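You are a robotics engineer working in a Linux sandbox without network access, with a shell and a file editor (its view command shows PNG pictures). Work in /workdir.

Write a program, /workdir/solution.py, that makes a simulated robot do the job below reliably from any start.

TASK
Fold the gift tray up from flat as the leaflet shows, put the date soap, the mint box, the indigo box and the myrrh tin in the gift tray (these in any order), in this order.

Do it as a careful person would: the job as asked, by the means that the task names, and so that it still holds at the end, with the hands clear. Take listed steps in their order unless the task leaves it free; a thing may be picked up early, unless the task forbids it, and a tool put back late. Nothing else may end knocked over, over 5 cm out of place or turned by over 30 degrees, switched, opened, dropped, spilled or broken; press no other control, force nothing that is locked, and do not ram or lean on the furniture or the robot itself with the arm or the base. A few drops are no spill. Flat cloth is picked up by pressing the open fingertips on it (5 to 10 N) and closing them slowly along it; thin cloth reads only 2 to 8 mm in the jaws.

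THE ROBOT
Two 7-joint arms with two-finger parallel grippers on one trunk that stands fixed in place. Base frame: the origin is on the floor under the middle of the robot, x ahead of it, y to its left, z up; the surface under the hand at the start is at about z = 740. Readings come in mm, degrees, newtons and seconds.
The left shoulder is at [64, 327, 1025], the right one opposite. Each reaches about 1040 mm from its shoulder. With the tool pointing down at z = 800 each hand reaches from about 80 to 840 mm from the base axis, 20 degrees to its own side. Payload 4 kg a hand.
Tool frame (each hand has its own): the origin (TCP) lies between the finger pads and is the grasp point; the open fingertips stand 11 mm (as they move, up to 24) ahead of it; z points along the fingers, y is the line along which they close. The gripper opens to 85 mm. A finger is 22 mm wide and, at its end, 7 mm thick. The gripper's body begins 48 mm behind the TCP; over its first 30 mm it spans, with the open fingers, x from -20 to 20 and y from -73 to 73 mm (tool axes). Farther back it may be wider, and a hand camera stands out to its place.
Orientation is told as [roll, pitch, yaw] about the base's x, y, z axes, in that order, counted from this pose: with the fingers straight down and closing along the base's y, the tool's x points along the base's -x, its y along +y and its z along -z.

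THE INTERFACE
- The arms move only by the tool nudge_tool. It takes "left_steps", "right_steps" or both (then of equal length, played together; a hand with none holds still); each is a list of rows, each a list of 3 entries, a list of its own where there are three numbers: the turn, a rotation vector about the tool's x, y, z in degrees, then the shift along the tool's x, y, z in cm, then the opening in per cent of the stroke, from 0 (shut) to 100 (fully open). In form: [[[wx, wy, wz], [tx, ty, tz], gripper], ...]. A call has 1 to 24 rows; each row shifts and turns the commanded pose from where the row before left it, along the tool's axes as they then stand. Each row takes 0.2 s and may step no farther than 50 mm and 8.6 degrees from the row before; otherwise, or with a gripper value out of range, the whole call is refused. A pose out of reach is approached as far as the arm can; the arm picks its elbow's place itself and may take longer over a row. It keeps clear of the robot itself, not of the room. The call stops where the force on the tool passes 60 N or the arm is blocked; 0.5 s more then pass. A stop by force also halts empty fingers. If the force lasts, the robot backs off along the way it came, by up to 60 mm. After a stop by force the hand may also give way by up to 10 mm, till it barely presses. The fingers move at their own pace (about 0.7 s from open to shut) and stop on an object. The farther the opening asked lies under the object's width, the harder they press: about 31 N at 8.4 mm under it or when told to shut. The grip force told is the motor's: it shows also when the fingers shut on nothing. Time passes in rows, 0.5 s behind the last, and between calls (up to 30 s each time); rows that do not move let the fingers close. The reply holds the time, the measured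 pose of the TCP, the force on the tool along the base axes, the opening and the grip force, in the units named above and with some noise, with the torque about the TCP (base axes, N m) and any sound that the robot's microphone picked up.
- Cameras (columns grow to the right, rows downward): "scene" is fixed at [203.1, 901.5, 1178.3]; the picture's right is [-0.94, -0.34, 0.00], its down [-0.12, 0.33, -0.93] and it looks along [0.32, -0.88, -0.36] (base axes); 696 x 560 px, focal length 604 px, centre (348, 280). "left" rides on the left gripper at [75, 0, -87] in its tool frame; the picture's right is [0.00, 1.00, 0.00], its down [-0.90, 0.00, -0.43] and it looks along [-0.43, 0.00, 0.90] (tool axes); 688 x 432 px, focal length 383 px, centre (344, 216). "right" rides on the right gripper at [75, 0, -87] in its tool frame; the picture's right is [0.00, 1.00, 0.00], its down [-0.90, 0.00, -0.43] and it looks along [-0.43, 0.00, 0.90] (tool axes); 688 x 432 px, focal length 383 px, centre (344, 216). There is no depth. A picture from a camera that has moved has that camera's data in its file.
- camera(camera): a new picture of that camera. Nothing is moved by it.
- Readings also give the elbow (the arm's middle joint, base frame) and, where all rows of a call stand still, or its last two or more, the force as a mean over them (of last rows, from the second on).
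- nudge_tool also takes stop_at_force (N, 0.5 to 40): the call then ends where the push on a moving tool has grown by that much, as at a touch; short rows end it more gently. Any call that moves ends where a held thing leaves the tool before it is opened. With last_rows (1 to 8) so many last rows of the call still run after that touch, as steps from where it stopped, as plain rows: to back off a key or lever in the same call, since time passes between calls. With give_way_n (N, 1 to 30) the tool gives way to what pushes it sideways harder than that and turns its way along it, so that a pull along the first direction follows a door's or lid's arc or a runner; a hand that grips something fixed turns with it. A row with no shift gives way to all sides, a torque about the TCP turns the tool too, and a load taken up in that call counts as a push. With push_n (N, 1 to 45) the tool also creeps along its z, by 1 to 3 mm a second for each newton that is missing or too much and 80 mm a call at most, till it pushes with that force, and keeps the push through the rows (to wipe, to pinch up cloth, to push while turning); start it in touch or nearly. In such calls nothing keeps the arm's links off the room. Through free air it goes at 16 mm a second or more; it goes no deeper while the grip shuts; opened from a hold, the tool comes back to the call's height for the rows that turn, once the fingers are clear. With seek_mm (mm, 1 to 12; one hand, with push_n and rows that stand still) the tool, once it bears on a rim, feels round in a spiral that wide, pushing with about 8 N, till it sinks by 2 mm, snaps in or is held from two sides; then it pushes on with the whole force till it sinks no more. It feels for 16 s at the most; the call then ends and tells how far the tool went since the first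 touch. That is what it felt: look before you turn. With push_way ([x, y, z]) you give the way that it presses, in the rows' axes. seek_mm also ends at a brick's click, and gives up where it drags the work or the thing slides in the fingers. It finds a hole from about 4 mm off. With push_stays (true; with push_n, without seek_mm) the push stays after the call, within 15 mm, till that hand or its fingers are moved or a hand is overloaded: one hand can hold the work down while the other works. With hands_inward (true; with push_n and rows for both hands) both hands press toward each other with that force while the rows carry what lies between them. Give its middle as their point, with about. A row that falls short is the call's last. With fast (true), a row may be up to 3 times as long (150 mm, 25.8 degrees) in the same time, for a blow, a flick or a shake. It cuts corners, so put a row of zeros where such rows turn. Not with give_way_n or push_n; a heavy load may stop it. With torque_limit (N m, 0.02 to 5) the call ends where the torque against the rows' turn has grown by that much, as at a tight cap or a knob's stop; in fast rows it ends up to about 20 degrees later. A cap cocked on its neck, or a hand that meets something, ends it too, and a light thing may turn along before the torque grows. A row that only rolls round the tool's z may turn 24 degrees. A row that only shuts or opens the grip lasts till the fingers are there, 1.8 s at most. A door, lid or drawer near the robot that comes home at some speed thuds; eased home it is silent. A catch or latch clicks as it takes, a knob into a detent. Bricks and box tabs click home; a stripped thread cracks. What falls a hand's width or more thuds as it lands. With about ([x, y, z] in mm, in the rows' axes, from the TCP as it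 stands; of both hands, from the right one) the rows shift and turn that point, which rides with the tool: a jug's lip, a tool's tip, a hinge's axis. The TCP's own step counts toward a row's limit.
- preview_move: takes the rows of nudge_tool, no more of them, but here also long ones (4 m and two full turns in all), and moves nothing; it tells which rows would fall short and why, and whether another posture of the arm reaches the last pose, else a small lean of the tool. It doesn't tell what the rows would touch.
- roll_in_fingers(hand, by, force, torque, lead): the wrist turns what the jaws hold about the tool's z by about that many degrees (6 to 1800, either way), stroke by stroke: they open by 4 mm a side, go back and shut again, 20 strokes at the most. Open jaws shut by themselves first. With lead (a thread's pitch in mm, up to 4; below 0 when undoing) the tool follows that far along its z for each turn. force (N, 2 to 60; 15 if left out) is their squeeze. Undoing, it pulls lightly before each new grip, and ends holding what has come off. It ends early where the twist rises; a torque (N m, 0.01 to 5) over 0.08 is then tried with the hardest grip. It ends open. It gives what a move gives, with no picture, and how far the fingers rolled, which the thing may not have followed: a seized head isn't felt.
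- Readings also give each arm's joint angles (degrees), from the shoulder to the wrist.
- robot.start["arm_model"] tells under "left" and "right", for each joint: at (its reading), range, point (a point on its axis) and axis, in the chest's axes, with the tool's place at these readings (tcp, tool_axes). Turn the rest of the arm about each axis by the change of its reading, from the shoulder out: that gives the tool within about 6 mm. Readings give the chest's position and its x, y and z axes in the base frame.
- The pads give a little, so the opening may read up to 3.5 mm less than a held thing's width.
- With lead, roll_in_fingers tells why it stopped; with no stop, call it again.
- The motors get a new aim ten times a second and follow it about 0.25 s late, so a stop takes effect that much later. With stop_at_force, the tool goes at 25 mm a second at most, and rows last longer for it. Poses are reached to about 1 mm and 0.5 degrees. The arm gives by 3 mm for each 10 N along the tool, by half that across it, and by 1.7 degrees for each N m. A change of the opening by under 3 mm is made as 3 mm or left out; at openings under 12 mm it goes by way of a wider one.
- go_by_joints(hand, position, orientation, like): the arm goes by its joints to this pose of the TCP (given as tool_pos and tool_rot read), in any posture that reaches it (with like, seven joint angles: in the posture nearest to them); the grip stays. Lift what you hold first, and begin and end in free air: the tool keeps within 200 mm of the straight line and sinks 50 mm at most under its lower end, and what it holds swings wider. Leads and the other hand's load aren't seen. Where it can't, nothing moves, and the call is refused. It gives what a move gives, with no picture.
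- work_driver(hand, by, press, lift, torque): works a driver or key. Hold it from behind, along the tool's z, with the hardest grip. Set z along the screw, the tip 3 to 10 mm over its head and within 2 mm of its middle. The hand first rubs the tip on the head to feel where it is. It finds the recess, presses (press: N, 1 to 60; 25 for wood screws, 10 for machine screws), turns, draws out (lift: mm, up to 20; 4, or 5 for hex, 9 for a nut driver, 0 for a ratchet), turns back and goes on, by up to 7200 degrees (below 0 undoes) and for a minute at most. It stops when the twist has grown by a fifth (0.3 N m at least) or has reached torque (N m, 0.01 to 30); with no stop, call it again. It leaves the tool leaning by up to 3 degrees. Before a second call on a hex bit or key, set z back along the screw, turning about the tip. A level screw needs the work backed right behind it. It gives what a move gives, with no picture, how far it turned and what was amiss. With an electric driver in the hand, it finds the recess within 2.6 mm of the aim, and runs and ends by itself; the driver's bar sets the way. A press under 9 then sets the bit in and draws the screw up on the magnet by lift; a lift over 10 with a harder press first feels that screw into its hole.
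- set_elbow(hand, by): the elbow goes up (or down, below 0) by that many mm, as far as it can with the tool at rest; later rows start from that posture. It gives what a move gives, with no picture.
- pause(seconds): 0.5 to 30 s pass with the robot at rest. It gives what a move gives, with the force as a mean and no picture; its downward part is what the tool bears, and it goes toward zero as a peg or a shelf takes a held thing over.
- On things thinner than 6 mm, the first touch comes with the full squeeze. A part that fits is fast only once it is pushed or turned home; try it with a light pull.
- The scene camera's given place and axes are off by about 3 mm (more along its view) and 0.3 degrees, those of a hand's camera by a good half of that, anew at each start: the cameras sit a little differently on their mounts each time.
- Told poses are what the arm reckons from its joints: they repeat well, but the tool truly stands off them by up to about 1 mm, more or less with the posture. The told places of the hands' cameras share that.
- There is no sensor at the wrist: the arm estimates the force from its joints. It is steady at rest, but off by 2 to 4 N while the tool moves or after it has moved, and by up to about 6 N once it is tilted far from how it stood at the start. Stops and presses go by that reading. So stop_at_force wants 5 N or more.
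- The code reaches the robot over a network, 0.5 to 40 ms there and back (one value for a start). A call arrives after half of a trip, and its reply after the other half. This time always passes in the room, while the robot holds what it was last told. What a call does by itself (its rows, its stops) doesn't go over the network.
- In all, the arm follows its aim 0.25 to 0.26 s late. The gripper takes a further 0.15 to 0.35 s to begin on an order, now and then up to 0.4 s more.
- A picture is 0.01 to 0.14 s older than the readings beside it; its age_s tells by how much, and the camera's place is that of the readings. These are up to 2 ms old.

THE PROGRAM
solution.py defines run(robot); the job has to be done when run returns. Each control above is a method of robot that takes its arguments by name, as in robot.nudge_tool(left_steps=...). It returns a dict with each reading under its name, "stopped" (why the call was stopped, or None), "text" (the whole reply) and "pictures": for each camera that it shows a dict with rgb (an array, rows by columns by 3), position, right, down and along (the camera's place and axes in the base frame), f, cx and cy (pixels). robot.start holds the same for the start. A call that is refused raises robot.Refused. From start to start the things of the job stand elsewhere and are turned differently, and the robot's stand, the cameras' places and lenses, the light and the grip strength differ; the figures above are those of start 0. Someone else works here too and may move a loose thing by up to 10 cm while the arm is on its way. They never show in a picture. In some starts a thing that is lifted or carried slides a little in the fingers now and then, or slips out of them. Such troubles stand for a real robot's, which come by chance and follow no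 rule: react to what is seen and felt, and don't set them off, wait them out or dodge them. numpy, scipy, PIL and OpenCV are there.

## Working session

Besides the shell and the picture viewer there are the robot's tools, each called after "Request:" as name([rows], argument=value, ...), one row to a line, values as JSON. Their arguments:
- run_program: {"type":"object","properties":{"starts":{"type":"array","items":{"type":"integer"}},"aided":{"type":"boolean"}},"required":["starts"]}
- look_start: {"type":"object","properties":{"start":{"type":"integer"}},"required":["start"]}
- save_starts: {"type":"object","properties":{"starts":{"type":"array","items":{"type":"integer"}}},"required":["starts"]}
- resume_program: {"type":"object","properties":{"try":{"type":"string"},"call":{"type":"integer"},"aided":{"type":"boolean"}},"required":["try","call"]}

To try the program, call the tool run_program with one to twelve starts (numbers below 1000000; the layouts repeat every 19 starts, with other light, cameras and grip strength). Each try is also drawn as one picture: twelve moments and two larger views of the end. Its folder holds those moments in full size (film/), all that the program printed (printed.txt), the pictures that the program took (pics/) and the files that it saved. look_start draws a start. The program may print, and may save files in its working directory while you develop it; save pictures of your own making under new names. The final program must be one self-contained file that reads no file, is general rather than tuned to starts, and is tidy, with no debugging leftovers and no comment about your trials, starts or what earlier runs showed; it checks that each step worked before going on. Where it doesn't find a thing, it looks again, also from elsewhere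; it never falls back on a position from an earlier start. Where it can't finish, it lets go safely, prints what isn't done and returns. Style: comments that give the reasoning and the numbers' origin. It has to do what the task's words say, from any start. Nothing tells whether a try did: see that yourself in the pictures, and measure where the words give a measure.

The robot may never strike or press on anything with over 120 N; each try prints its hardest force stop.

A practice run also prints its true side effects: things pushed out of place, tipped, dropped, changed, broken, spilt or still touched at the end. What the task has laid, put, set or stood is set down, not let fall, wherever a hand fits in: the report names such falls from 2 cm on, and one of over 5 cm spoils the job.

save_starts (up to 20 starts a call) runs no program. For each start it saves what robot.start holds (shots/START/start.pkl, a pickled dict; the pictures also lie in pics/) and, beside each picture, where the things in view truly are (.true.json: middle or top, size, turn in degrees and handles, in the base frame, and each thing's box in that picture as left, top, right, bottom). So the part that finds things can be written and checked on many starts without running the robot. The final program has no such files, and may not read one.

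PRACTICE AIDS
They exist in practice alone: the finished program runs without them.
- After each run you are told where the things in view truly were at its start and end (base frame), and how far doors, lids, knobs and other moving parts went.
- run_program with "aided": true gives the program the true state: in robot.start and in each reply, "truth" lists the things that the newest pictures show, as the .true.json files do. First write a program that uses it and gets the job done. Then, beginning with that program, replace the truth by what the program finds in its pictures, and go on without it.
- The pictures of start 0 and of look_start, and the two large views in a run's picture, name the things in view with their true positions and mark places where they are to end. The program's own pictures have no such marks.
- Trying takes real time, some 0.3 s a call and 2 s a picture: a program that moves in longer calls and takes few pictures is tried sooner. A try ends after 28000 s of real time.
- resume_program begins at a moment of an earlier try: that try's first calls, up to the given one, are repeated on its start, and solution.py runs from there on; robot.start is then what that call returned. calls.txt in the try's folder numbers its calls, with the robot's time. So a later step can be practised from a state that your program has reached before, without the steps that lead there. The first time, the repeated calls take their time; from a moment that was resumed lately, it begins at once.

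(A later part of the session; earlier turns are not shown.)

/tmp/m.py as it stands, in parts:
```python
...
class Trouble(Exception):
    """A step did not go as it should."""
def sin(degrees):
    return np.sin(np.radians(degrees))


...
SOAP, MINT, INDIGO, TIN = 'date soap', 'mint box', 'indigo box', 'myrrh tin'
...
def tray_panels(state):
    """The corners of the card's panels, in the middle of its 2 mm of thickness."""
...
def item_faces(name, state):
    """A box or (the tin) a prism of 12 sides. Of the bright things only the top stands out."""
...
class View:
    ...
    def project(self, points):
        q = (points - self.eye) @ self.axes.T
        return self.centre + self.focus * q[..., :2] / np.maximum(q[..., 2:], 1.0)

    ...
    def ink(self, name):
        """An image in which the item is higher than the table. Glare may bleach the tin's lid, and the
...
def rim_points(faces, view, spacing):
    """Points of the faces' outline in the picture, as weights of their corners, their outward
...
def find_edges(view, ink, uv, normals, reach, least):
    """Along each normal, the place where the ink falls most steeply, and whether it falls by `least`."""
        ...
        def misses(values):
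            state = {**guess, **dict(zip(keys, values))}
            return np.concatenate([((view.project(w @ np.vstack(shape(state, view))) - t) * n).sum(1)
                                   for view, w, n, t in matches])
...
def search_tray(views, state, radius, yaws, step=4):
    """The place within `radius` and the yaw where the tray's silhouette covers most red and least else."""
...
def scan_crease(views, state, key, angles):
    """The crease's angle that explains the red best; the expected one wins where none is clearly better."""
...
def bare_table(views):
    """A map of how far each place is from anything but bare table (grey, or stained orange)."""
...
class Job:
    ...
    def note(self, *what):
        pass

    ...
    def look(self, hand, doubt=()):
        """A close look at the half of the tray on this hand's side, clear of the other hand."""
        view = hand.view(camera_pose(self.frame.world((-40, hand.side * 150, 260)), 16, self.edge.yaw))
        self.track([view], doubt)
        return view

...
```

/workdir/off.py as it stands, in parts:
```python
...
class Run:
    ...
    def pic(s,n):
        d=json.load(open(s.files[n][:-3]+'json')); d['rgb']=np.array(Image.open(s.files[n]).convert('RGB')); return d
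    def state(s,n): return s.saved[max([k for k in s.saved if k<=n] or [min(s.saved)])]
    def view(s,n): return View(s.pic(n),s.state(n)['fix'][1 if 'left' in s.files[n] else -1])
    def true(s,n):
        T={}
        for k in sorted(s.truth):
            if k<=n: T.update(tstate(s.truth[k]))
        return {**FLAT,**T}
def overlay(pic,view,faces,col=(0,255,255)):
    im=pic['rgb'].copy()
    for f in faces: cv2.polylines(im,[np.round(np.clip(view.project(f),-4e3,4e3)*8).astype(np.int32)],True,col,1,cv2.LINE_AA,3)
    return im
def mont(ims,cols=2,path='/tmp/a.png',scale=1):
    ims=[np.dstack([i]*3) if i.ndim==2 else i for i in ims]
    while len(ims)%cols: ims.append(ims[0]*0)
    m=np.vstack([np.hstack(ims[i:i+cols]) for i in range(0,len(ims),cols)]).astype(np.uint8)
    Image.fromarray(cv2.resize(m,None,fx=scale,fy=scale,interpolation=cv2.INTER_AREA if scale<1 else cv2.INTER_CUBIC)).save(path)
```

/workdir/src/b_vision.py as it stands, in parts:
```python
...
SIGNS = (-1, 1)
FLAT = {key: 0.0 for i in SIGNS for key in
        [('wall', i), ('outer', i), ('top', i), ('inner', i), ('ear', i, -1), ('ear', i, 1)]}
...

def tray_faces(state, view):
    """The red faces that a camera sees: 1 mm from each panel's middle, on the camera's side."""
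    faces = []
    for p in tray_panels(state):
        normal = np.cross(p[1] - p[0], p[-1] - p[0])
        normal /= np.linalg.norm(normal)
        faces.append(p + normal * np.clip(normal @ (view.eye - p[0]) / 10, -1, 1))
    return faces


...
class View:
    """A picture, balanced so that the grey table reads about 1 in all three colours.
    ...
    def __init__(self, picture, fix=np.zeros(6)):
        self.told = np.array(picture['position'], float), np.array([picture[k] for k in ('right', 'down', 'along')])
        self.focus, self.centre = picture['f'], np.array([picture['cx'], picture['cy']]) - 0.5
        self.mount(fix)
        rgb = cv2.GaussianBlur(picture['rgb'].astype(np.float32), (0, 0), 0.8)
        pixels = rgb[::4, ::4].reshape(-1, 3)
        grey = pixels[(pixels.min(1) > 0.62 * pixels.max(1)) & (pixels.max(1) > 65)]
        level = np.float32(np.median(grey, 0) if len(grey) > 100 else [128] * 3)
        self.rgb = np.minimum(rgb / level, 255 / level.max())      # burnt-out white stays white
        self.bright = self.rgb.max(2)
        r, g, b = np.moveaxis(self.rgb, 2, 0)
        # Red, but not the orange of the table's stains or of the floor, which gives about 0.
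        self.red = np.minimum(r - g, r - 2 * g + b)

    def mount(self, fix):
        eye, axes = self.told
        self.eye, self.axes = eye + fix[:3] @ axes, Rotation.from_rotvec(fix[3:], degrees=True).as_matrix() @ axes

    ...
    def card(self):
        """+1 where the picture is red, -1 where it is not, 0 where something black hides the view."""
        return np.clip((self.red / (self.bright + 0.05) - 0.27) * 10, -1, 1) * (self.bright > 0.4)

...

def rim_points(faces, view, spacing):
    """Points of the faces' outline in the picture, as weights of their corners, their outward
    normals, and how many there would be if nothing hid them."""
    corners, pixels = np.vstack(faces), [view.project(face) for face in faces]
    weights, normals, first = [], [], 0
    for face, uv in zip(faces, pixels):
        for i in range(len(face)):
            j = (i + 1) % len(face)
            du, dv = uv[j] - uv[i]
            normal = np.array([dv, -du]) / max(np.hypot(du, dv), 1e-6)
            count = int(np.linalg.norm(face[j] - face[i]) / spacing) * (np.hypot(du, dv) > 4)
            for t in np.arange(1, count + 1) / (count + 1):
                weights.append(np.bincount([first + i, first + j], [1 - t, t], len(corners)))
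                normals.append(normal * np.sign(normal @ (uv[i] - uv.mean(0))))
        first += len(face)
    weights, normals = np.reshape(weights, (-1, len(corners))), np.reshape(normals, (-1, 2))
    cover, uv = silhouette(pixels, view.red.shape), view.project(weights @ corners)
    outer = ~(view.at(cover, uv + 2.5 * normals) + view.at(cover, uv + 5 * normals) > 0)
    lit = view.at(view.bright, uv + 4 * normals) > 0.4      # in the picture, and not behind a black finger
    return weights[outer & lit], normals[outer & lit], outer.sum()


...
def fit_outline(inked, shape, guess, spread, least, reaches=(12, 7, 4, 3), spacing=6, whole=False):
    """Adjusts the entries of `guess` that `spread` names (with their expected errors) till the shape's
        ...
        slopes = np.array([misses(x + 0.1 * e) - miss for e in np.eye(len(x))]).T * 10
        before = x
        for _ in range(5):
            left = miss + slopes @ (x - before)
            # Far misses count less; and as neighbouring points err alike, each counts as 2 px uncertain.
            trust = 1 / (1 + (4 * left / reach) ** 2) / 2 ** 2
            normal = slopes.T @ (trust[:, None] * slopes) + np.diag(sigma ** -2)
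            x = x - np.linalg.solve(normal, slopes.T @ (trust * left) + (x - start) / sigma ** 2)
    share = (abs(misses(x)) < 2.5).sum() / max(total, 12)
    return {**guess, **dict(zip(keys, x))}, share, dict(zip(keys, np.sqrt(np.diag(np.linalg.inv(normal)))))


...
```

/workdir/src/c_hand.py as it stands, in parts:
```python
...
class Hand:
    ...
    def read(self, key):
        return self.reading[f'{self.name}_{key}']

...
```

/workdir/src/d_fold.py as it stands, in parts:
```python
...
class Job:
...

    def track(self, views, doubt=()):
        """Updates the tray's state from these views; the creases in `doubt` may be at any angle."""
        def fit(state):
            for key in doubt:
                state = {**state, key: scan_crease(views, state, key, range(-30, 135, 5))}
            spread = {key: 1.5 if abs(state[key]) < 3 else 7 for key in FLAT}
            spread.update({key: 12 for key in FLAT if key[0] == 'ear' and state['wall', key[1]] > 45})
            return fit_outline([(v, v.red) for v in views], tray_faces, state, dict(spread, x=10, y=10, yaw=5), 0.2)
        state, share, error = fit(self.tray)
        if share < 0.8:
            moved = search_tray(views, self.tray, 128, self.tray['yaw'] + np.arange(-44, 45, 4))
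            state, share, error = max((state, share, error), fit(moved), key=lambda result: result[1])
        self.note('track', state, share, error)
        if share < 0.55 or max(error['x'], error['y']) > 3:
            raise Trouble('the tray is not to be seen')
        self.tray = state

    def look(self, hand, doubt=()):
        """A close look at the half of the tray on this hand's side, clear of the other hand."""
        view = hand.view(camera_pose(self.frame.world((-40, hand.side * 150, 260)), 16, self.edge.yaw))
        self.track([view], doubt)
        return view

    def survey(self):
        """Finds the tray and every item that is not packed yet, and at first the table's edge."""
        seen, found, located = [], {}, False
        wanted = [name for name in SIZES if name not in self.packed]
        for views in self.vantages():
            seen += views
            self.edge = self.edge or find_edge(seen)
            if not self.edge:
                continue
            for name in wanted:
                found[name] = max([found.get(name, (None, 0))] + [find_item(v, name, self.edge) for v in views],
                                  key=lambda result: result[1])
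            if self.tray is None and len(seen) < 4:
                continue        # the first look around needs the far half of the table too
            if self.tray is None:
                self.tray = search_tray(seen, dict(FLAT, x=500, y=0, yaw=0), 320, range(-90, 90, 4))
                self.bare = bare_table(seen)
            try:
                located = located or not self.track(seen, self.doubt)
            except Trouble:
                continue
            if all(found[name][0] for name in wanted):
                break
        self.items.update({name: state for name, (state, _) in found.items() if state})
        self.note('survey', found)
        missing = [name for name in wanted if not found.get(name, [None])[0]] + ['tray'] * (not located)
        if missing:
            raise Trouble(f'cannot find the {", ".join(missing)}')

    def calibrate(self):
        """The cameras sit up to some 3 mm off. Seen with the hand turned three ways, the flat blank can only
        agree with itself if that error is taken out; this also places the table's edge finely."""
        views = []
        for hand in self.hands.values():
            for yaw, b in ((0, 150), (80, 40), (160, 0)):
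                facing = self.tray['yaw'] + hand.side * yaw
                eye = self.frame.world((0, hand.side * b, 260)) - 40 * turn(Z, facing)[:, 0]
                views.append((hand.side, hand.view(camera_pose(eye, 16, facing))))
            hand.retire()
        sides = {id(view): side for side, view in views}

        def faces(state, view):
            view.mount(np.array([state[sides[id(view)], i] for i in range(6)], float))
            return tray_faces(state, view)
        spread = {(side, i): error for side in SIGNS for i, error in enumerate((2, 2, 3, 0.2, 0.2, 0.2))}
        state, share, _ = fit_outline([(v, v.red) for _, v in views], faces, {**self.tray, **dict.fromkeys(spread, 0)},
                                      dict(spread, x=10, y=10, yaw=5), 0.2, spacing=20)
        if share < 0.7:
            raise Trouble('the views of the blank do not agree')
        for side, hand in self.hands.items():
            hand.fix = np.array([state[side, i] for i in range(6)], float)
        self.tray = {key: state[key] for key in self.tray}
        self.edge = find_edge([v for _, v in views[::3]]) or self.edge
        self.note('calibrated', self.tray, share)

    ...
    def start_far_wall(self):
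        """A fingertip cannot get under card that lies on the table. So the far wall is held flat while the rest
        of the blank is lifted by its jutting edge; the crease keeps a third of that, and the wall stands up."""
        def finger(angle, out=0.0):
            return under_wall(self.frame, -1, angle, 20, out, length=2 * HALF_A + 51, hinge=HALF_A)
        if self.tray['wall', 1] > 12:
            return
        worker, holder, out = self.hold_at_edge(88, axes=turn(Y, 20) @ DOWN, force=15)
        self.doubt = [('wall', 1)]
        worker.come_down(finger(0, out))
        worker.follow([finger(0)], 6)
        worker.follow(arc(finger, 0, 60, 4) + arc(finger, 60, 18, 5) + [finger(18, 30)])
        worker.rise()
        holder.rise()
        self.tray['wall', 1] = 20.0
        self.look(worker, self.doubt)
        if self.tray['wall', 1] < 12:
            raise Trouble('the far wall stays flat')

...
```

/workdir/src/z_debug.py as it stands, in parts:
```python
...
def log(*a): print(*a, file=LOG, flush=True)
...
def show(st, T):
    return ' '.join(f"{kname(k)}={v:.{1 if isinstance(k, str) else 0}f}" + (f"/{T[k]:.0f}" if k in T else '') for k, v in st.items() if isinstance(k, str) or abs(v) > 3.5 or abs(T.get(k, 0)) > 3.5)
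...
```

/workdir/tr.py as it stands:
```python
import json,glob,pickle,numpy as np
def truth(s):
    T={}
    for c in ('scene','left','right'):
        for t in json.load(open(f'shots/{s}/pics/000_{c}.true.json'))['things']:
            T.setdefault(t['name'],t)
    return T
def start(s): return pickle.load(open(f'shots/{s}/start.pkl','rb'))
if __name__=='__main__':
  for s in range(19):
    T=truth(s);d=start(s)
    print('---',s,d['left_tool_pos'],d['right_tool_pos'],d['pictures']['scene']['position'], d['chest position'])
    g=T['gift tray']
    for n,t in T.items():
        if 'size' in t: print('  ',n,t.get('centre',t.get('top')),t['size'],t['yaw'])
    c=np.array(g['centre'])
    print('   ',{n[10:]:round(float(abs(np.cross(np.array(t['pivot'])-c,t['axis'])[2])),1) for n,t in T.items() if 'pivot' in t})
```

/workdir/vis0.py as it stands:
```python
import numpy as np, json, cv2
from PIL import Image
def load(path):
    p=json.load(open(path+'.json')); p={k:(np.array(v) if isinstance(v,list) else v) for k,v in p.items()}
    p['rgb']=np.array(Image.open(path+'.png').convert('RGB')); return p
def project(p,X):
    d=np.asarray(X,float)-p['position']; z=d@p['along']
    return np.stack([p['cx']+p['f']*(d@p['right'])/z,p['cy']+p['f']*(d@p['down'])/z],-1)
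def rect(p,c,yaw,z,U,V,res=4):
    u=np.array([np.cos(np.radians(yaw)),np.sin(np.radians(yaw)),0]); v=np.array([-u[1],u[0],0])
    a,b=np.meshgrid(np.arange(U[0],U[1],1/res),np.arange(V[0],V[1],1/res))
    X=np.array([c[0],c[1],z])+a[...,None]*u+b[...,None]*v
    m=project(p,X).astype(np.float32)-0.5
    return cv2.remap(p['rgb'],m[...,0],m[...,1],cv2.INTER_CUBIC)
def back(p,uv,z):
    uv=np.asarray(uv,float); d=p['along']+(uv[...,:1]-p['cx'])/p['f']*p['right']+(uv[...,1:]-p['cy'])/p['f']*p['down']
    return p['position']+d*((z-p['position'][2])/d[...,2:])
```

View /tmp/a.png

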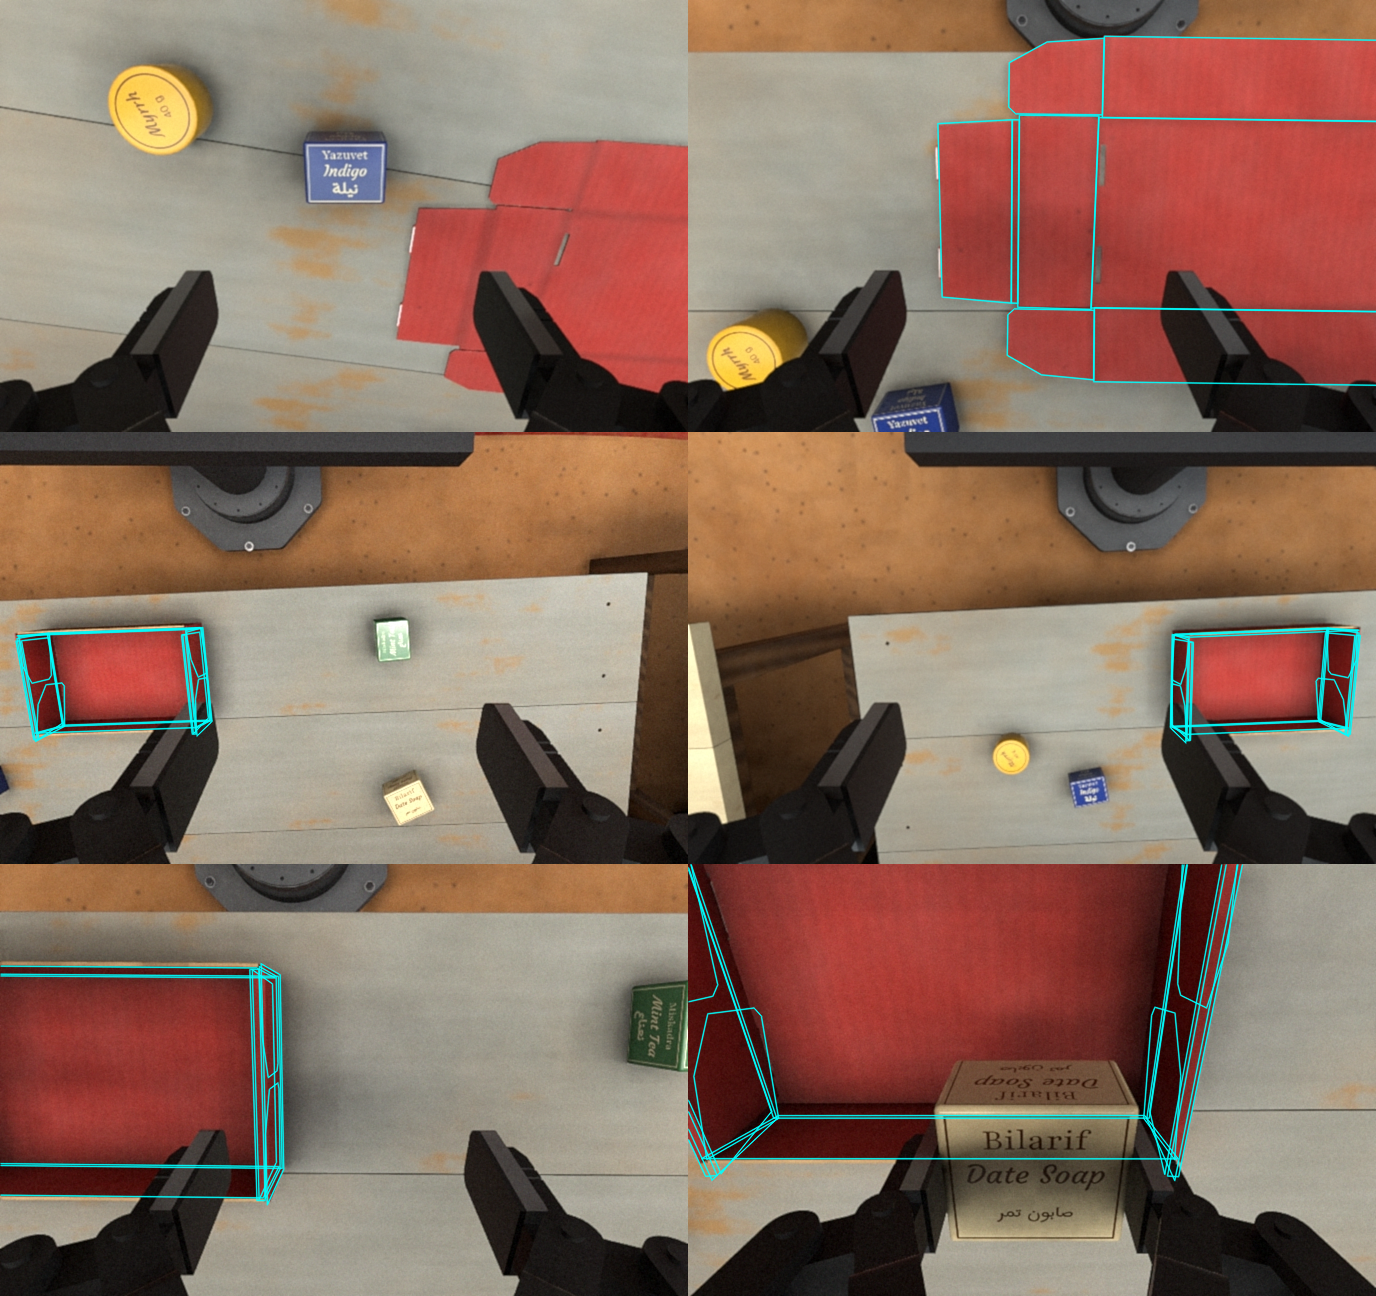

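```bash
cd /workdir && cat > ed.py <<'EOF'
def sub(path, old, new):
    s=open(path).read(); assert s.count(old)==1,(path,old[:60],s.count(old)); open(path,'w').write(s.replace(old,new))
A='/workdir/src/a_base.py'; B='/workdir/src/b_vision.py'; C='/workdir/src/c_hand.py'; D='/workdir/src/d_fold.py'; E='/workdir/src/e_pack.py'
EOF
python - <<'EOF'
from ed import *
sub(B,"""        self.red = np.minimum(r - g, r - 2 * g + b)
""","""        self.red = np.minimum(r - g, r - 2 * g + b)
        self.black = (self.bright < 0.4) & (self.red < 0.4 * self.bright)      # fingers, not card in shade
        # Card is high in this, whether lit or in shade; the table is low.
        self.rim = np.where(self.black, np.nan, self.red - g)
""")
sub(B,"-1, 1) * (self.bright > 0.4)","-1, 1) * ~self.black")
sub(D,"""            spread = {key: 1.5 if abs(state[key]) < 3 else 7 for key in FLAT}
            spread.update({key: 12 for key in FLAT if key[0] == 'ear' and state['wall', key[1]] > 45})
            return fit_outline([(v, v.red) for v in views], tray_faces, state, dict(spread, x=10, y=10, yaw=5), 0.2)
""","""            # Untouched creases are flat, and locked ones square; the others may have crept a little.
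            spread = {key: 12 if key[0] == 'ear' else 2 for key in FLAT if state[key] not in (0, 90)}
            spread.update(dict.fromkeys(doubt, 8), x=10, y=10, yaw=5)
            return fit_outline([(v, v.rim) for v in views], tray_faces, state, spread, 0.4)
""")
sub(D,"""fit_outline([(v, v.red) for _, v in views], faces, {**self.tray, **dict.fromkeys(spread, 0)},
                                      dict(spread, x=10, y=10, yaw=5), 0.2, spacing=20)""","""fit_outline([(v, v.rim) for _, v in views], faces, {**self.tray, **dict.fromkeys(spread, 0)},
                                      dict(spread, x=10, y=10, yaw=5), 0.4, spacing=20)""")
EOF
cat > /tmp/t2.py <<'EOF'
from off import *
for name in ('041_start0','041_start3'):
  R=Run(name); L=open(R.dir+'/log.txt').read()
  n=int(re.search(r'\[(\d+) \d+s\] calibrated',L)[1]); ns=[k for k in R.files if k<=n][-6:]
  for attr,least in (('red',.2),('rim',.4)):
    views=[(1 if 'left' in R.files[k] else -1,View(R.pic(k))) for k in ns]; sides={id(v):s for s,v in views}
    def faces(state, view):
        view.mount(np.array([state[sides[id(view)], i] for i in range(6)], float)); return tray_faces(state, view)
    spread = {(side, i): error for side in SIGNS for i, error in enumerate((2, 2, 3, 0.2, 0.2, 0.2))}
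    st,share,_=fit_outline([(v,getattr(v,attr)) for _,v in views],faces,{**R.state(n)['tray'],**FLAT,**dict.fromkeys(spread,0)},dict(spread,x=10,y=10,yaw=5),least,spacing=20)
    fix={s:np.array([st[s,i] for i in range(6)]) for s in SIGNS}
    print(name,attr,show({k:st[k] for k in('x','y','yaw')},R.true(n)),round(share,2),fix[1].round(2).tolist(),fix[-1].round(2).tolist())
    for m in re.finditer(r'\[(\d+) \d+s\] track.*w\+=\d+/(19|20|21)\b',L):
        k=int(m[1]); v=View(R.pic(k),fix[1 if 'left' in R.files[k] else -1]); T=R.true(k)
        s2,q,_=fit_outline([(v,getattr(v,attr))],tray_faces,T,{('wall',1):8,'x':10,'y':10,'yaw':5},least); print('   ',k,round(s2['wall',1]),round(s2['x']-T['x'],1),round(s2['y']-T['y'],1),end=';')
    print()
R=Run('041_start0'); ims=[]
for n in (67,69,75,77):
    v=View(R.pic(n)); ims.append(overlay(R.pic(n),v,tray_faces(R.true(n),v)))
mont(ims)
EOF
./py /tmp/t2.py
```

```text
041_start0 red x=458.0/458 y=6.5/6 yaw=0.5/0 0.97 [-1.52, -1.3, -4.33, -0.02, 0.08, 0.02] [-1.21, -0.25, -4.46, 0.06, -0.02, 0.02]
    117 18 -0.5 1.1;    136 21 0.3 -0.4;    145 22 0.3 0.0;    154 23 -0.0 -0.2;    160 20 -0.1 0.9;    170 18 0.2 1.0;    179 17 0.8 1.7;    193 18 0.2 1.2;
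041_start0 rim x=458.0/458 y=6.5/6 yaw=0.5/0 0.94 [-1.53, -1.35, -4.4, -0.01, 0.08, 0.02] [-1.18, -0.28, -4.51, 0.06, -0.03, 0.03]
    117 18 -0.5 1.2;    136 21 0.3 -0.5;    145 22 0.3 -0.0;    154 23 -0.1 -0.3;    160 20 -0.1 1.0;    170 18 -0.1 1.1;    179 18 0.5 1.7;    193 19 -0.2 1.3;
041_start3 red x=350.4/350 y=-3.2/-3 yaw=-1.5/-2 0.95 [-1.25, -2.75, -0.24, -0.11, 0.02, -0.07] [1.12, 0.51, 5.13, 0.02, 0.02, -0.03]
    130 15 1.3 -1.2;    142 21 0.0 0.1;    152 15 -0.3 -0.7;    161 17 0.6 -1.1;    175 20 -0.5 -0.2;
041_start3 rim x=350.3/350 y=-3.2/-3 yaw=-1.5/-2 0.89 [-1.24, -2.77, 0.01, -0.13, 0.03, -0.07] [1.1, 0.52, 5.16, 0.02, 0.02, -0.0]
    130 15 1.2 -1.2;    142 21 -0.0 0.1;    152 16 -0.5 -0.7;    161 17 0.3 -1.1;    175 20 -0.8 -0.3;
```

View /tmp/a.png

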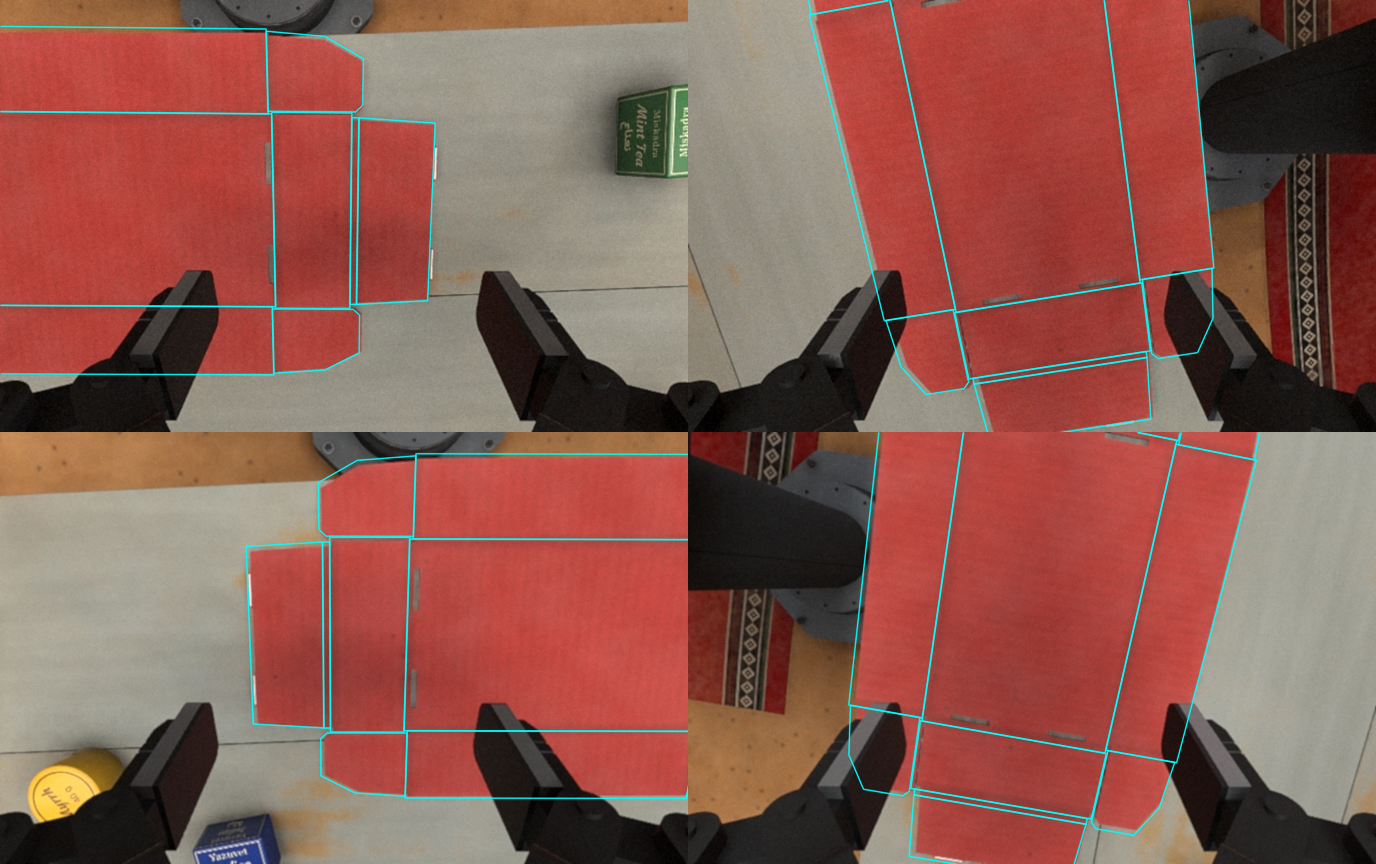

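```bash
cd /workdir && cat >> off.py <<'EOF'
def calib(R):
    L=open(R.dir+'/log.txt').read()
    n=int(re.search(r'\[(\d+) \d+s\] calibrated',L)[1]); ns=[k for k in R.files if k<=n][-6:]
    views=[(1 if 'left' in R.files[k] else -1,View(R.pic(k))) for k in ns]; sides={id(v):s for s,v in views}
    def faces(state, view):
        view.mount(np.array([state[sides[id(view)], i] for i in range(6)], float)); return tray_faces(state, view)
    spread = {(side, i): error for side in SIGNS for i, error in enumerate((2, 2, 3, 0.2, 0.2, 0.2))}
    st,share,_=fit_outline([(v,v.rim) for _,v in views],faces,{**R.state(n)['tray'],**FLAT,**dict.fromkeys(spread,0)},dict(spread,x=10,y=10,yaw=5),.4,spacing=20)
    fix={s:np.array([st[s,i] for i in range(6)]) for s in SIGNS}
    for k in R.saved:
        if k>=n: R.saved[k]['fix']=fix
    return L
EOF
cat > /tmp/t3.py <<'EOF'
from off import *
rng=np.random.default_rng(0)
for name in sys.argv[1:]:
    R=Run(name); L=calib(R); J=Job.__new__(Job); out=[]
    Job.note=lambda s,t,st,q,e: out.append((st,q,e))
    for m in re.finditer(r'\[(\d+) \d+s\] track',L):
        k=int(m[1]); ks=[k-1,k] if k-1 in R.files else [k]; T=R.true(k); S=dict(T)
        for key in FLAT:
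            if abs(S[key])<3: S[key]=0.0
        if S['inner',1]>75 and S['inner',-1]>75: S.update(dict.fromkeys(FLAT,90.0))
        for key in 'x','y': S[key]+=rng.normal()*3
        J.tray=S
        try: J.track([R.view(i) for i in ks]); ok=''
        except Trouble: ok='FAIL'
        st,q,e=out[-1]
        print(f"{k}{'s' if len(ks)>1 else ''}:{st['x']-T['x']:.1f},{st['y']-T['y']:.1f},{st['yaw']-T['yaw']:.1f} q{q:.2f}{ok}",end=' | ')
    print()
R=Run('041_start0'); v=R.view(16); ink=v.ink(INDIGO)
st,q,_=fit_outline([(v,ink)],lambda s,v:item_faces(INDIGO,s),dict(x=532,y=-166,yaw=102,z=0),dict(x=8,y=8,yaw=20),0.09,(9,6,4,4),spacing=5,whole=True); print(st,q)
mont([overlay(R.pic(16),v,item_faces(INDIGO,st))[110:230,280:410],np.clip(ink*700,0,255)[110:230,280:410]],scale=4)
EOF
./py /tmp/t3.py 041_start0 041_start3
```

```text
Traceback (most recent call last):
  File "/tmp/t3.py", line 13, in <module>
    try: J.track([R.view(i) for i in ks]); ok=''
                  ~~~~~~^^^
  File "/workdir/off.py", line 16, in view
    def view(s,n): return View(s.pic(n),s.state(n)['fix'][1 if 'left' in s.files[n] else -1])
                               ~~~~~^^^
  File "/workdir/off.py", line 14, in pic
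    d=json.load(open(s.files[n][:-3]+'json')); d['rgb']=np.array(Image.open(s.files[n]).convert('RGB')); return d
                     ~~~~~~~^^^
KeyError: 14
```

View /tmp/a.png

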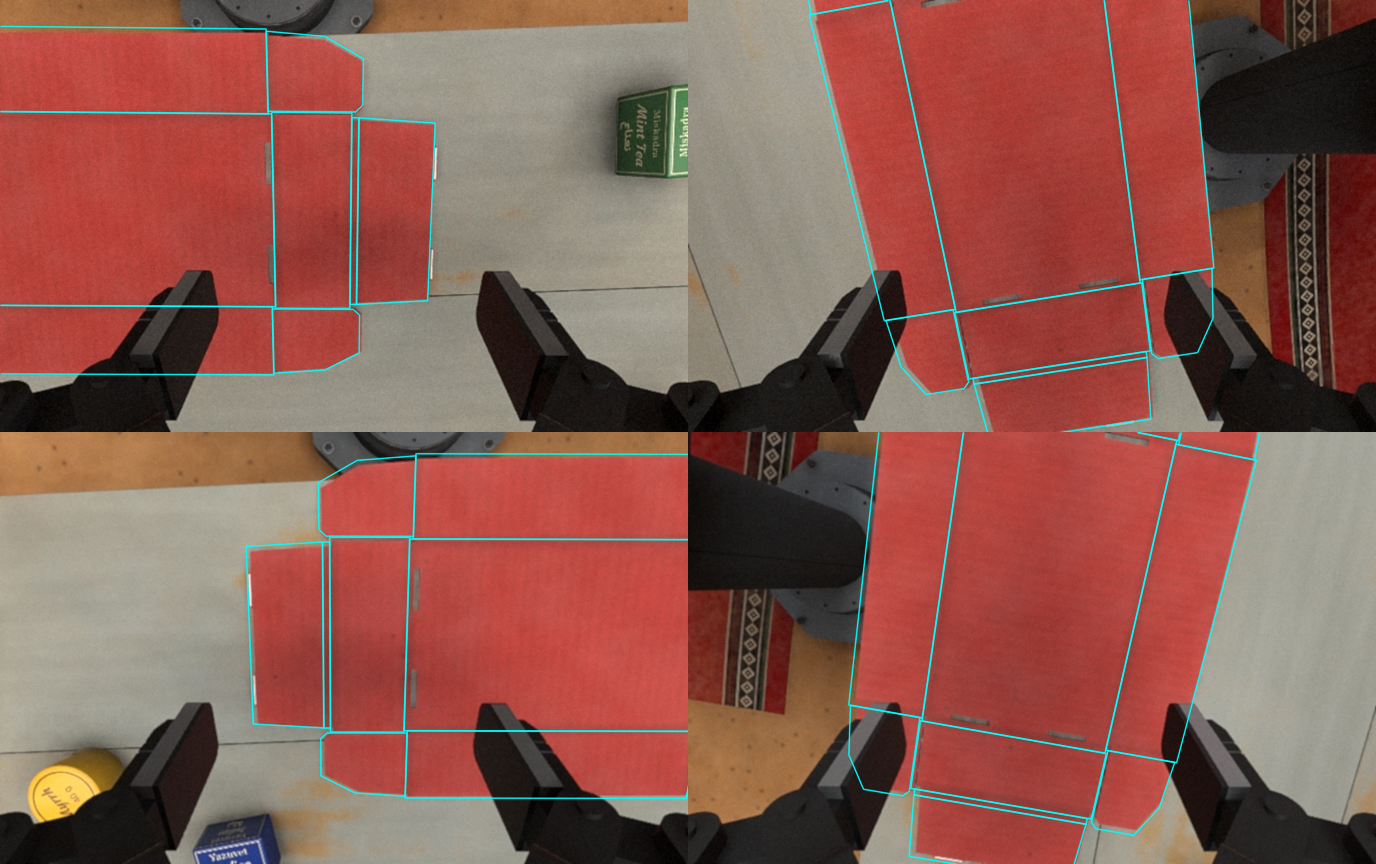

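```bash
cd /workdir && sed -i 's/k=int(m\[1\]); ks=/k=max(i for i in R.files if i<=int(m[1])); ks=/' /tmp/t3.py && cp /tmp/t3.py replay.py && ./py /tmp/t3.py 041_start0 041_start3
```

```text
12:1.8,0.2,-0.0 q0.99 | 20s:0.8,0.7,-0.3 q0.95 | 26s:0.9,0.7,-0.3 q0.95 | 40s:0.7,0.6,-0.3 q0.95 | 54s:0.9,0.8,-0.2 q0.94 | 63:1.9,2.5,0.2 q0.66 | 83s:0.1,-1.1,0.4 q0.85 | 92:0.5,0.0,-0.1 q0.98 | 101:-0.1,0.3,-0.1 q0.98 | 107:0.2,1.2,-0.1 q1.00 | 117:-0.6,1.2,-0.1 q0.99 | 125s:-0.3,-0.6,-0.0 q0.87 | 127s:-0.3,-0.3,-0.0 q0.85 | 136:0.1,-0.4,-0.1 q1.00 | 145:0.1,0.0,-0.2 q1.00 | 154:-0.2,-0.2,-0.3 q0.99 | 160:-0.3,1.0,-0.2 q0.99 | 170:-0.4,1.0,0.3 q0.98 | 179:0.0,1.7,0.2 q0.97 | 187s:0.4,-0.0,0.2 q0.74 | 193:-0.4,1.2,0.1 q0.99 | 203:-0.2,0.8,0.1 q0.98 | 211s:1.7,0.1,-0.3 q0.57 | 217:1.2,0.4,0.2 q0.89 | 225:0.3,0.6,0.1 q0.94 | 239:0.1,0.4,0.2 q0.99 | 247s:1.2,-0.9,0.2 q0.90 | 253:0.2,0.2,0.2 q0.97 | 267:-0.2,0.4,0.3 q0.98 | 275s:0.5,0.5,0.4 q0.78 | 277:-0.5,1.8,0.3 q0.97 | 287:0.4,1.4,0.3 q0.96 | 293:-0.5,1.2,0.3 q0.98 | 306:0.2,2.0,0.2 q0.96 | 328:0.0,1.6,0.2 q0.96 | 334s:1.7,0.5,0.7 q0.78 | 343:-0.2,1.2,0.4 q0.94 | 345:0.4,-0.5,0.3 q0.98 | 355:-0.4,-0.6,-0.3 q0.97 | 361:0.2,0.2,-0.3 q0.97 | 373:0.5,-0.8,-0.3 q0.95 | 396:0.0,-1.0,-0.3 q0.97 | 402s:7.2,-1.9,-1.1 q0.50FAIL | 414s:6.2,-0.9,-1.3 q0.56 | 420s:6.8,-1.8,-1.1 q0.51FAIL | 429:1.6,0.6,-0.5 q0.71 | 441s:6.7,-0.0,-1.2 q0.58 | 450:1.3,0.0,-0.5 q0.73 | 462s:6.5,-1.0,-1.2 q0.54FAIL | 471:1.1,-0.1,-0.6 q0.73 | 483s:7.2,-1.0,-0.9 q0.55FAIL | 492:0.0,-0.5,-0.5 q0.71 | 
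12:1.2,0.3,0.6 q0.99 | 28s:-1.2,1.2,0.4 q0.85 | 42s:-1.3,1.4,0.5 q0.86 | 56s:-1.7,0.9,0.4 q0.83 | 65:3.0,0.5,0.0 q0.98 | 74:1.9,1.7,0.1 q0.96 | 83:2.6,1.8,0.2 q0.98 | 94:-2.7,-2.0,1.0 q0.62 | 114s:-0.5,-0.1,0.8 q0.96 | 120:0.6,0.3,0.6 q0.97 | 130:1.0,-1.2,-0.3 q0.98 | 136s:-0.7,0.3,0.4 q0.95 | 142:-0.1,0.1,0.2 q0.98 | 152:-1.6,-0.8,-0.1 q0.98 | 161:-0.1,-1.2,-0.2 q0.97 | 169s:-1.2,-0.0,0.1 q0.93 | 175:-0.8,-0.4,-0.2 q0.98 | 185:0.2,-1.4,-0.4 q0.93 | 193s:-0.1,-0.1,0.0 q0.86 | 202:-1.5,-0.6,0.5 q0.97 | 208:-0.9,0.0,0.5 q0.95 | 222:-0.5,0.1,-0.3 q1.00 | 230s:-0.0,0.1,0.2 q0.95 | 236:0.1,0.6,-0.2 q0.95 | 250:-1.9,0.0,-0.2 q1.00 | 258s:-1.2,0.5,0.4 q0.96 | 260:-0.3,0.4,0.0 q0.97 | 270:-1.3,0.8,-0.0 q0.97 | 276:0.3,0.1,-0.3 q0.97 | 288:-0.1,0.5,-0.3 q0.95 | 310:-0.9,1.0,-0.4 q0.99 | 316s:-2.2,0.6,-0.4 q0.97 | 318:-1.0,0.2,-0.5 q0.98 | 328:-0.9,0.3,-0.5 q0.98 | 334:-0.9,0.4,0.3 q0.98 | 346:-0.7,0.2,0.4 q0.96 | 368:-1.1,0.2,0.6 q0.95 | 374s:-0.5,-0.1,0.6 q0.98 | 382:0.1,-1.1,0.2 q0.74 | 394s:-0.8,0.0,0.6 q0.96 | 402:2.4,-0.6,0.4 q0.79 | 414s:-0.6,-0.2,0.6 q0.98 | 422:1.8,-0.6,0.3 q0.79 | 434s:-0.4,-0.1,0.6 q0.98 | 442:1.5,0.7,0.4 q0.77 | 454s:-0.6,-0.2,0.6 q0.97 | 462:1.7,-0.1,0.4 q0.79 | 
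{'x': np.float64(530.7770359461176), 'y': np.float64(-164.32718922250857), 'yaw': np.float64(101.96754257850627), 'z': 0} 0.6222222222222222
```

```bash
cd /workdir && cat > /tmp/t4.py <<'EOF'
from off import *
R=Run('041_start0'); calib(R); ims=[]
def crop(im,x,y): return cv2.resize(np.ascontiguousarray(im[y:y+140,x:x+220]),None,fx=3,fy=3,interpolation=cv2.INTER_CUBIC)
def ov(n,faces,x,y,base=None):
    v=R.view(n); im=crop(R.pic(n)['rgb'] if base is None else np.dstack([np.uint8(base)]*3),x,y)
    w,nn,_=rim_points(faces(v),v,6)
    for p in v.project(w@np.vstack(faces(v))): cv2.circle(im,tuple(int(t) for t in np.round((p-(x,y))*3+1)),1,(0,255,255),-1)
    return im
f=lambda v:tray_faces(R.true(402),v)
ims+=[ov(402,f,465,180),ov(402,f,465,180,np.clip(np.nan_to_num(R.view(402).rim,nan=-2)*100+130,0,255))]
f=lambda v:item_faces(INDIGO,dict(x=531,y=-165,yaw=102,z=0))
ims+=[ov(16,f,240,100),ov(16,f,240,100,np.clip(R.view(16).ink(INDIGO)*700,0,255))]
mont(ims)
EOF
./py /tmp/t4.py
```

```text
(no output)
```

View /tmp/a.png

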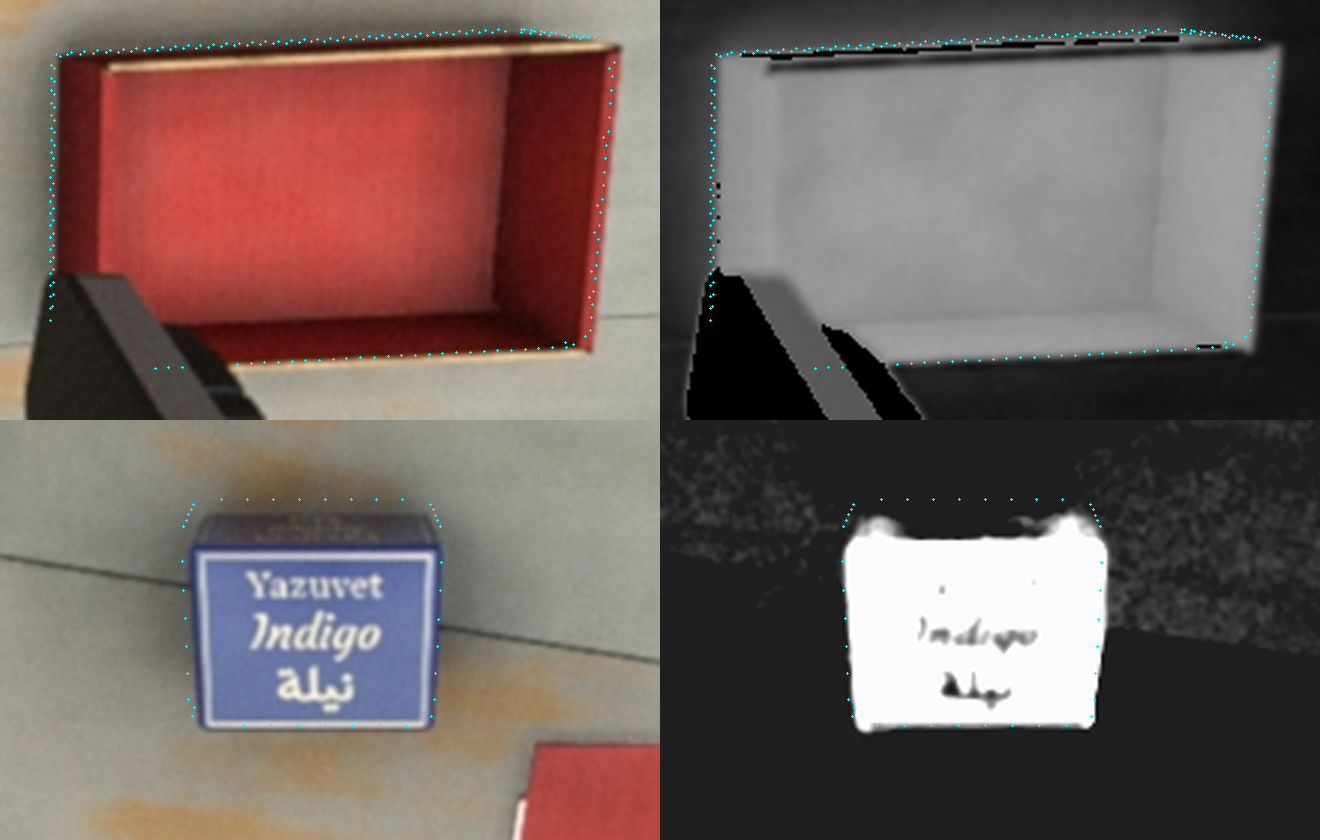

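```bash
cd /workdir && python - <<'EOF'
from ed import *
sub(B,'''def rim_points(faces, view, spacing):
    """Points of the faces' outline in the picture, as weights of their corners, their outward
    normals, and how many there would be if nothing hid them."""''','''def rim_points(faces, view, spacing, glossy=False):
    """Points of the faces' outline in the picture, as weights of their corners, their outward normals, and how
    many there would be if nothing hid them. A glossy face seen at under 20 degrees only mirrors the table."""''')
sub(B,"""    for face, uv in zip(faces, pixels):
        for i in range(len(face)):
""","""    for face, uv in zip(faces, pixels):
        ray = view.eye - face[0]
        grazed = glossy and abs(normal_of(face) @ ray) < sin(20) * np.linalg.norm(ray)
        for i in range(0 if grazed else len(face)):
""")
sub(B,"rim_points(faces, view, spacing)\n","rim_points(faces, view, spacing, glossy=whole)\n")
sub(B,'''def tray_faces(state, view):
    """The red faces that a camera sees: 1 mm from each panel's middle, on the camera's side."""
    faces = []
    for p in tray_panels(state):
        normal = np.cross(p[1] - p[0], p[-1] - p[0])
        normal /= np.linalg.norm(normal)
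        faces.append(p + normal * np.clip(normal @ (view.eye - p[0]) / 10, -1, 1))
    return faces
''','''def normal_of(face):
    normal = np.cross(face[1] - face[0], face[-1] - face[0])
    return normal / np.linalg.norm(normal)


def tray_faces(state, view):
    """The red faces that a camera sees: 1 mm from each panel's middle, on the camera's side."""
    panels = tray_panels(state)
    return [p + n * np.clip(n @ (view.eye - p[0]) / 10, -1, 1) for p, n in zip(panels, map(normal_of, panels))]
''')
sub(B,"share = (abs(misses(x)) < 2.5).sum()","share = (abs(misses(x)) < (2.5 if whole else 4)).sum()")
s=open(D).read()
i=s.index("    def track("); j=s.index("    def look(")
s=s[:i]+'''    def track(self, views, doubt=(), rough=False):
        """Updates the tray's state from these views; the creases in `doubt` may be at any angle. Views from
        afar are `rough`, good to 10 mm: they only count if they show that something has changed."""
        def fit(state):
            for key in doubt:
                state = {**state, key: scan_crease(views, state, key, range(-30, 135, 5))}
            # Untouched creases are flat and locked ones square; the others may have crept a little.
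            spread = {key: 12 if key[0] == 'ear' else 3 for key in FLAT if state[key] not in (0, 90)}
            spread.update(dict.fromkeys(doubt, 8), x=10, y=10, yaw=5)
            return fit_outline([(v, v.rim) for v in views], tray_faces, state, spread, 0.4)
        state, share, error = fit(self.tray)
        if share < 0.85:
            moved = search_tray(views, self.tray, 128, self.tray['yaw'] + np.arange(-44, 45, 4))
            state, share, error = max((state, share, error), fit(moved), key=lambda result: result[1])
        self.note('track', state, share, error)
        if share < 0.6 or max(error['x'], error['y']) > 3:
            raise Trouble('the tray is not to be seen')
        shift = np.hypot(state['x'] - self.tray['x'], state['y'] - self.tray['y'])
        if not rough or doubt or shift > 10 or abs(state['yaw'] - self.tray['yaw']) > 3:
            self.tray = state

'''+s[j:]
open(D,'w').write(s)
sub(D,"""            if self.tray is None:
                self.tray = search_tray(seen, dict(FLAT, x=500, y=0, yaw=0), 320, range(-90, 90, 4))
                self.bare = bare_table(seen)
            try:
                located = located or not self.track(seen, self.doubt)
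            except Trouble:
                continue
            if all(found[name][0] for name in wanted):
                break
""","""            if first and not located:
                self.tray = search_tray(seen, dict(FLAT, x=500, y=0, yaw=0), 320, range(-90, 90, 4))
            with suppress(Trouble):
                if not located:
                    self.track(seen, self.doubt, rough=not first)
                located = True
            if located and all(found[name][0] for name in wanted):
                break
        if first and located:
            self.bare = bare_table(seen)
""")
sub(D,"if self.tray is None and len(seen) < 4:","if first and len(seen) < 4:")
sub(D,"seen, found, located = [], {}, False","seen, found, located, first = [], {}, False, self.bare is None")
sub(D,"        if self.tray['wall', 1] > 12:\n            return","        if self.tray['wall', 1] > 9:\n            return")
sub(D,"        if self.tray['wall', 1] < 12:\n            raise","        if self.tray['wall', 1] <= 9:\n            raise")
sub(E,"self.tray['wall', 1] > 12","self.tray['wall', 1] > 9")
EOF
./py replay.py 041_start0 2>&1 | grep -o -E "[0-9]+s?:[^|]*q0\.[0-8][0-9A-Z]*" | tr '\n' '|'; cat /tmp/tv2.py
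```

```text
63:1.9,2.5,0.2 q0.66|83s:0.1,-1.1,0.4 q0.85|125s:-0.3,-0.5,-0.0 q0.86|127s:-0.4,-0.3,-0.0 q0.86|187s:0.3,0.0,0.2 q0.73|211s:7.5,0.4,0.0 q0.61|217:1.2,0.4,0.2 q0.88|275s:0.5,0.5,0.4 q0.79|334s:2.6,1.5,1.1 q0.79|402s:7.2,-1.9,-1.1 q0.62|414s:6.2,-0.9,-1.3 q0.63|420s:6.8,-1.4,-1.1 q0.62|429:1.6,0.6,-0.5 q0.71|441s:6.7,-0.0,-1.2 q0.63|450:1.3,0.0,-0.5 q0.73|462s:6.5,-1.2,-1.2 q0.62|471:1.1,-0.1,-0.6 q0.73|483s:7.2,-1.5,-1.0 q0.64|492:0.0,-0.5,-0.5 q0.71|import sys,time; sys.path.insert(0,'/workdir')
exec(open('src/a_base.py').read()+open('src/b_vision.py').read())
from vis0 import load
from tr import truth
import glob,os,collections
np.set_printoptions(suppress=True,precision=1,linewidth=200)
EDGE=[350,230,270,245,370,250,345,340,350,350,215,209,280,267,207,330,250,215,375]
E=collections.defaultdict(list); Q=collections.defaultdict(list)
for s in sorted(map(int,os.listdir('shots'))):
    T=truth(s); e=Frame(EDGE[s%19]-5,0,0)
    for f in sorted(glob.glob(f'runs/033_start{s}/pics/*t.png')) or sorted(glob.glob(f'shots/{s}/pics/*t.png')):
        v=View(load(f[:-4]))
        for n in SIZES:
            if n not in T: continue
            st,q=find_item(v,n,e); uv=v.project(np.array(T[n]['centre'])); vis=35<uv[0]<653 and 30<uv[1]<240
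            if st:
                d=np.array([st['x']-T[n]['centre'][0],st['y']-T[n]['centre'][1],0 if n==TIN else wrap(st['yaw']-T[n]['yaw'])])
                if abs(d).max()>9: print('BAD',f[-32:],n,d,round(q,2),uv)
                else: E[n].append(d); Q[n].append(q)
            elif vis: print('MISS',f[-32:],n,uv)
for n in E: print(n,len(E[n]),np.mean(E[n],0),np.std(E[n],0),np.percentile(Q[n],[0,10,50]).round(2).tolist())
```

```bash
cd /workdir && cp /tmp/tv2.py tv2.py && cat >> off.py <<'EOF'
def marks(R,n,st=None):
    v=R.view(n); im=R.pic(n)['rgb'].copy(); st=st or R.true(n)
    st,q,_=fit_outline([(v,v.rim)],tray_faces,st,dict(x=10,y=10,yaw=5),0.4)
    faces=tray_faces(st,v); w,nn,_=rim_points(faces,v,6); uv=v.project(w@np.vstack(faces)); t,f=find_edges(v,v.rim,uv,nn,3,0.4)
    for p,ok in zip(uv,f): cv2.circle(im,tuple(int(x) for x in np.round(p)),2,(0,255,0) if ok else (0,0,255),-1)
    cv2.putText(im,f'{n} {q:.2f}',(300,420),0,0.7,(255,255,255),2)
    return im
EOF
cat > /tmp/t4.py <<'EOF'
from off import *
R=Run('041_start0'); calib(R)
mont([marks(R,n) for n in (63,187,402,429)])
EOF
./py /tmp/t4.py; ./py tv2.py
```

```text
MISS shots/19/pics/000_left.png mint box [431.2  43. ]
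BAD shots/33/pics/000_left.png mint box [ 7.6 -2.5 89. ] 0.85 [447.   46.7]
date soap 24 [1.3 0.  0. ] [1.6 1.7 0.3] [0.9, 0.94, 1.0]
mint box 27 [ 1.5 -0.  -0.4] [2.4 1.8 1. ] [0.79, 0.87, 1.0]
indigo box 36 [-0.   0.7 -0.1] [1.7 1.3 1. ] [0.76, 0.89, 1.0]
myrrh tin 29 [-0.9  1.6  0. ] [1.5 1.8 0. ] [0.71, 0.98, 1.0]
```

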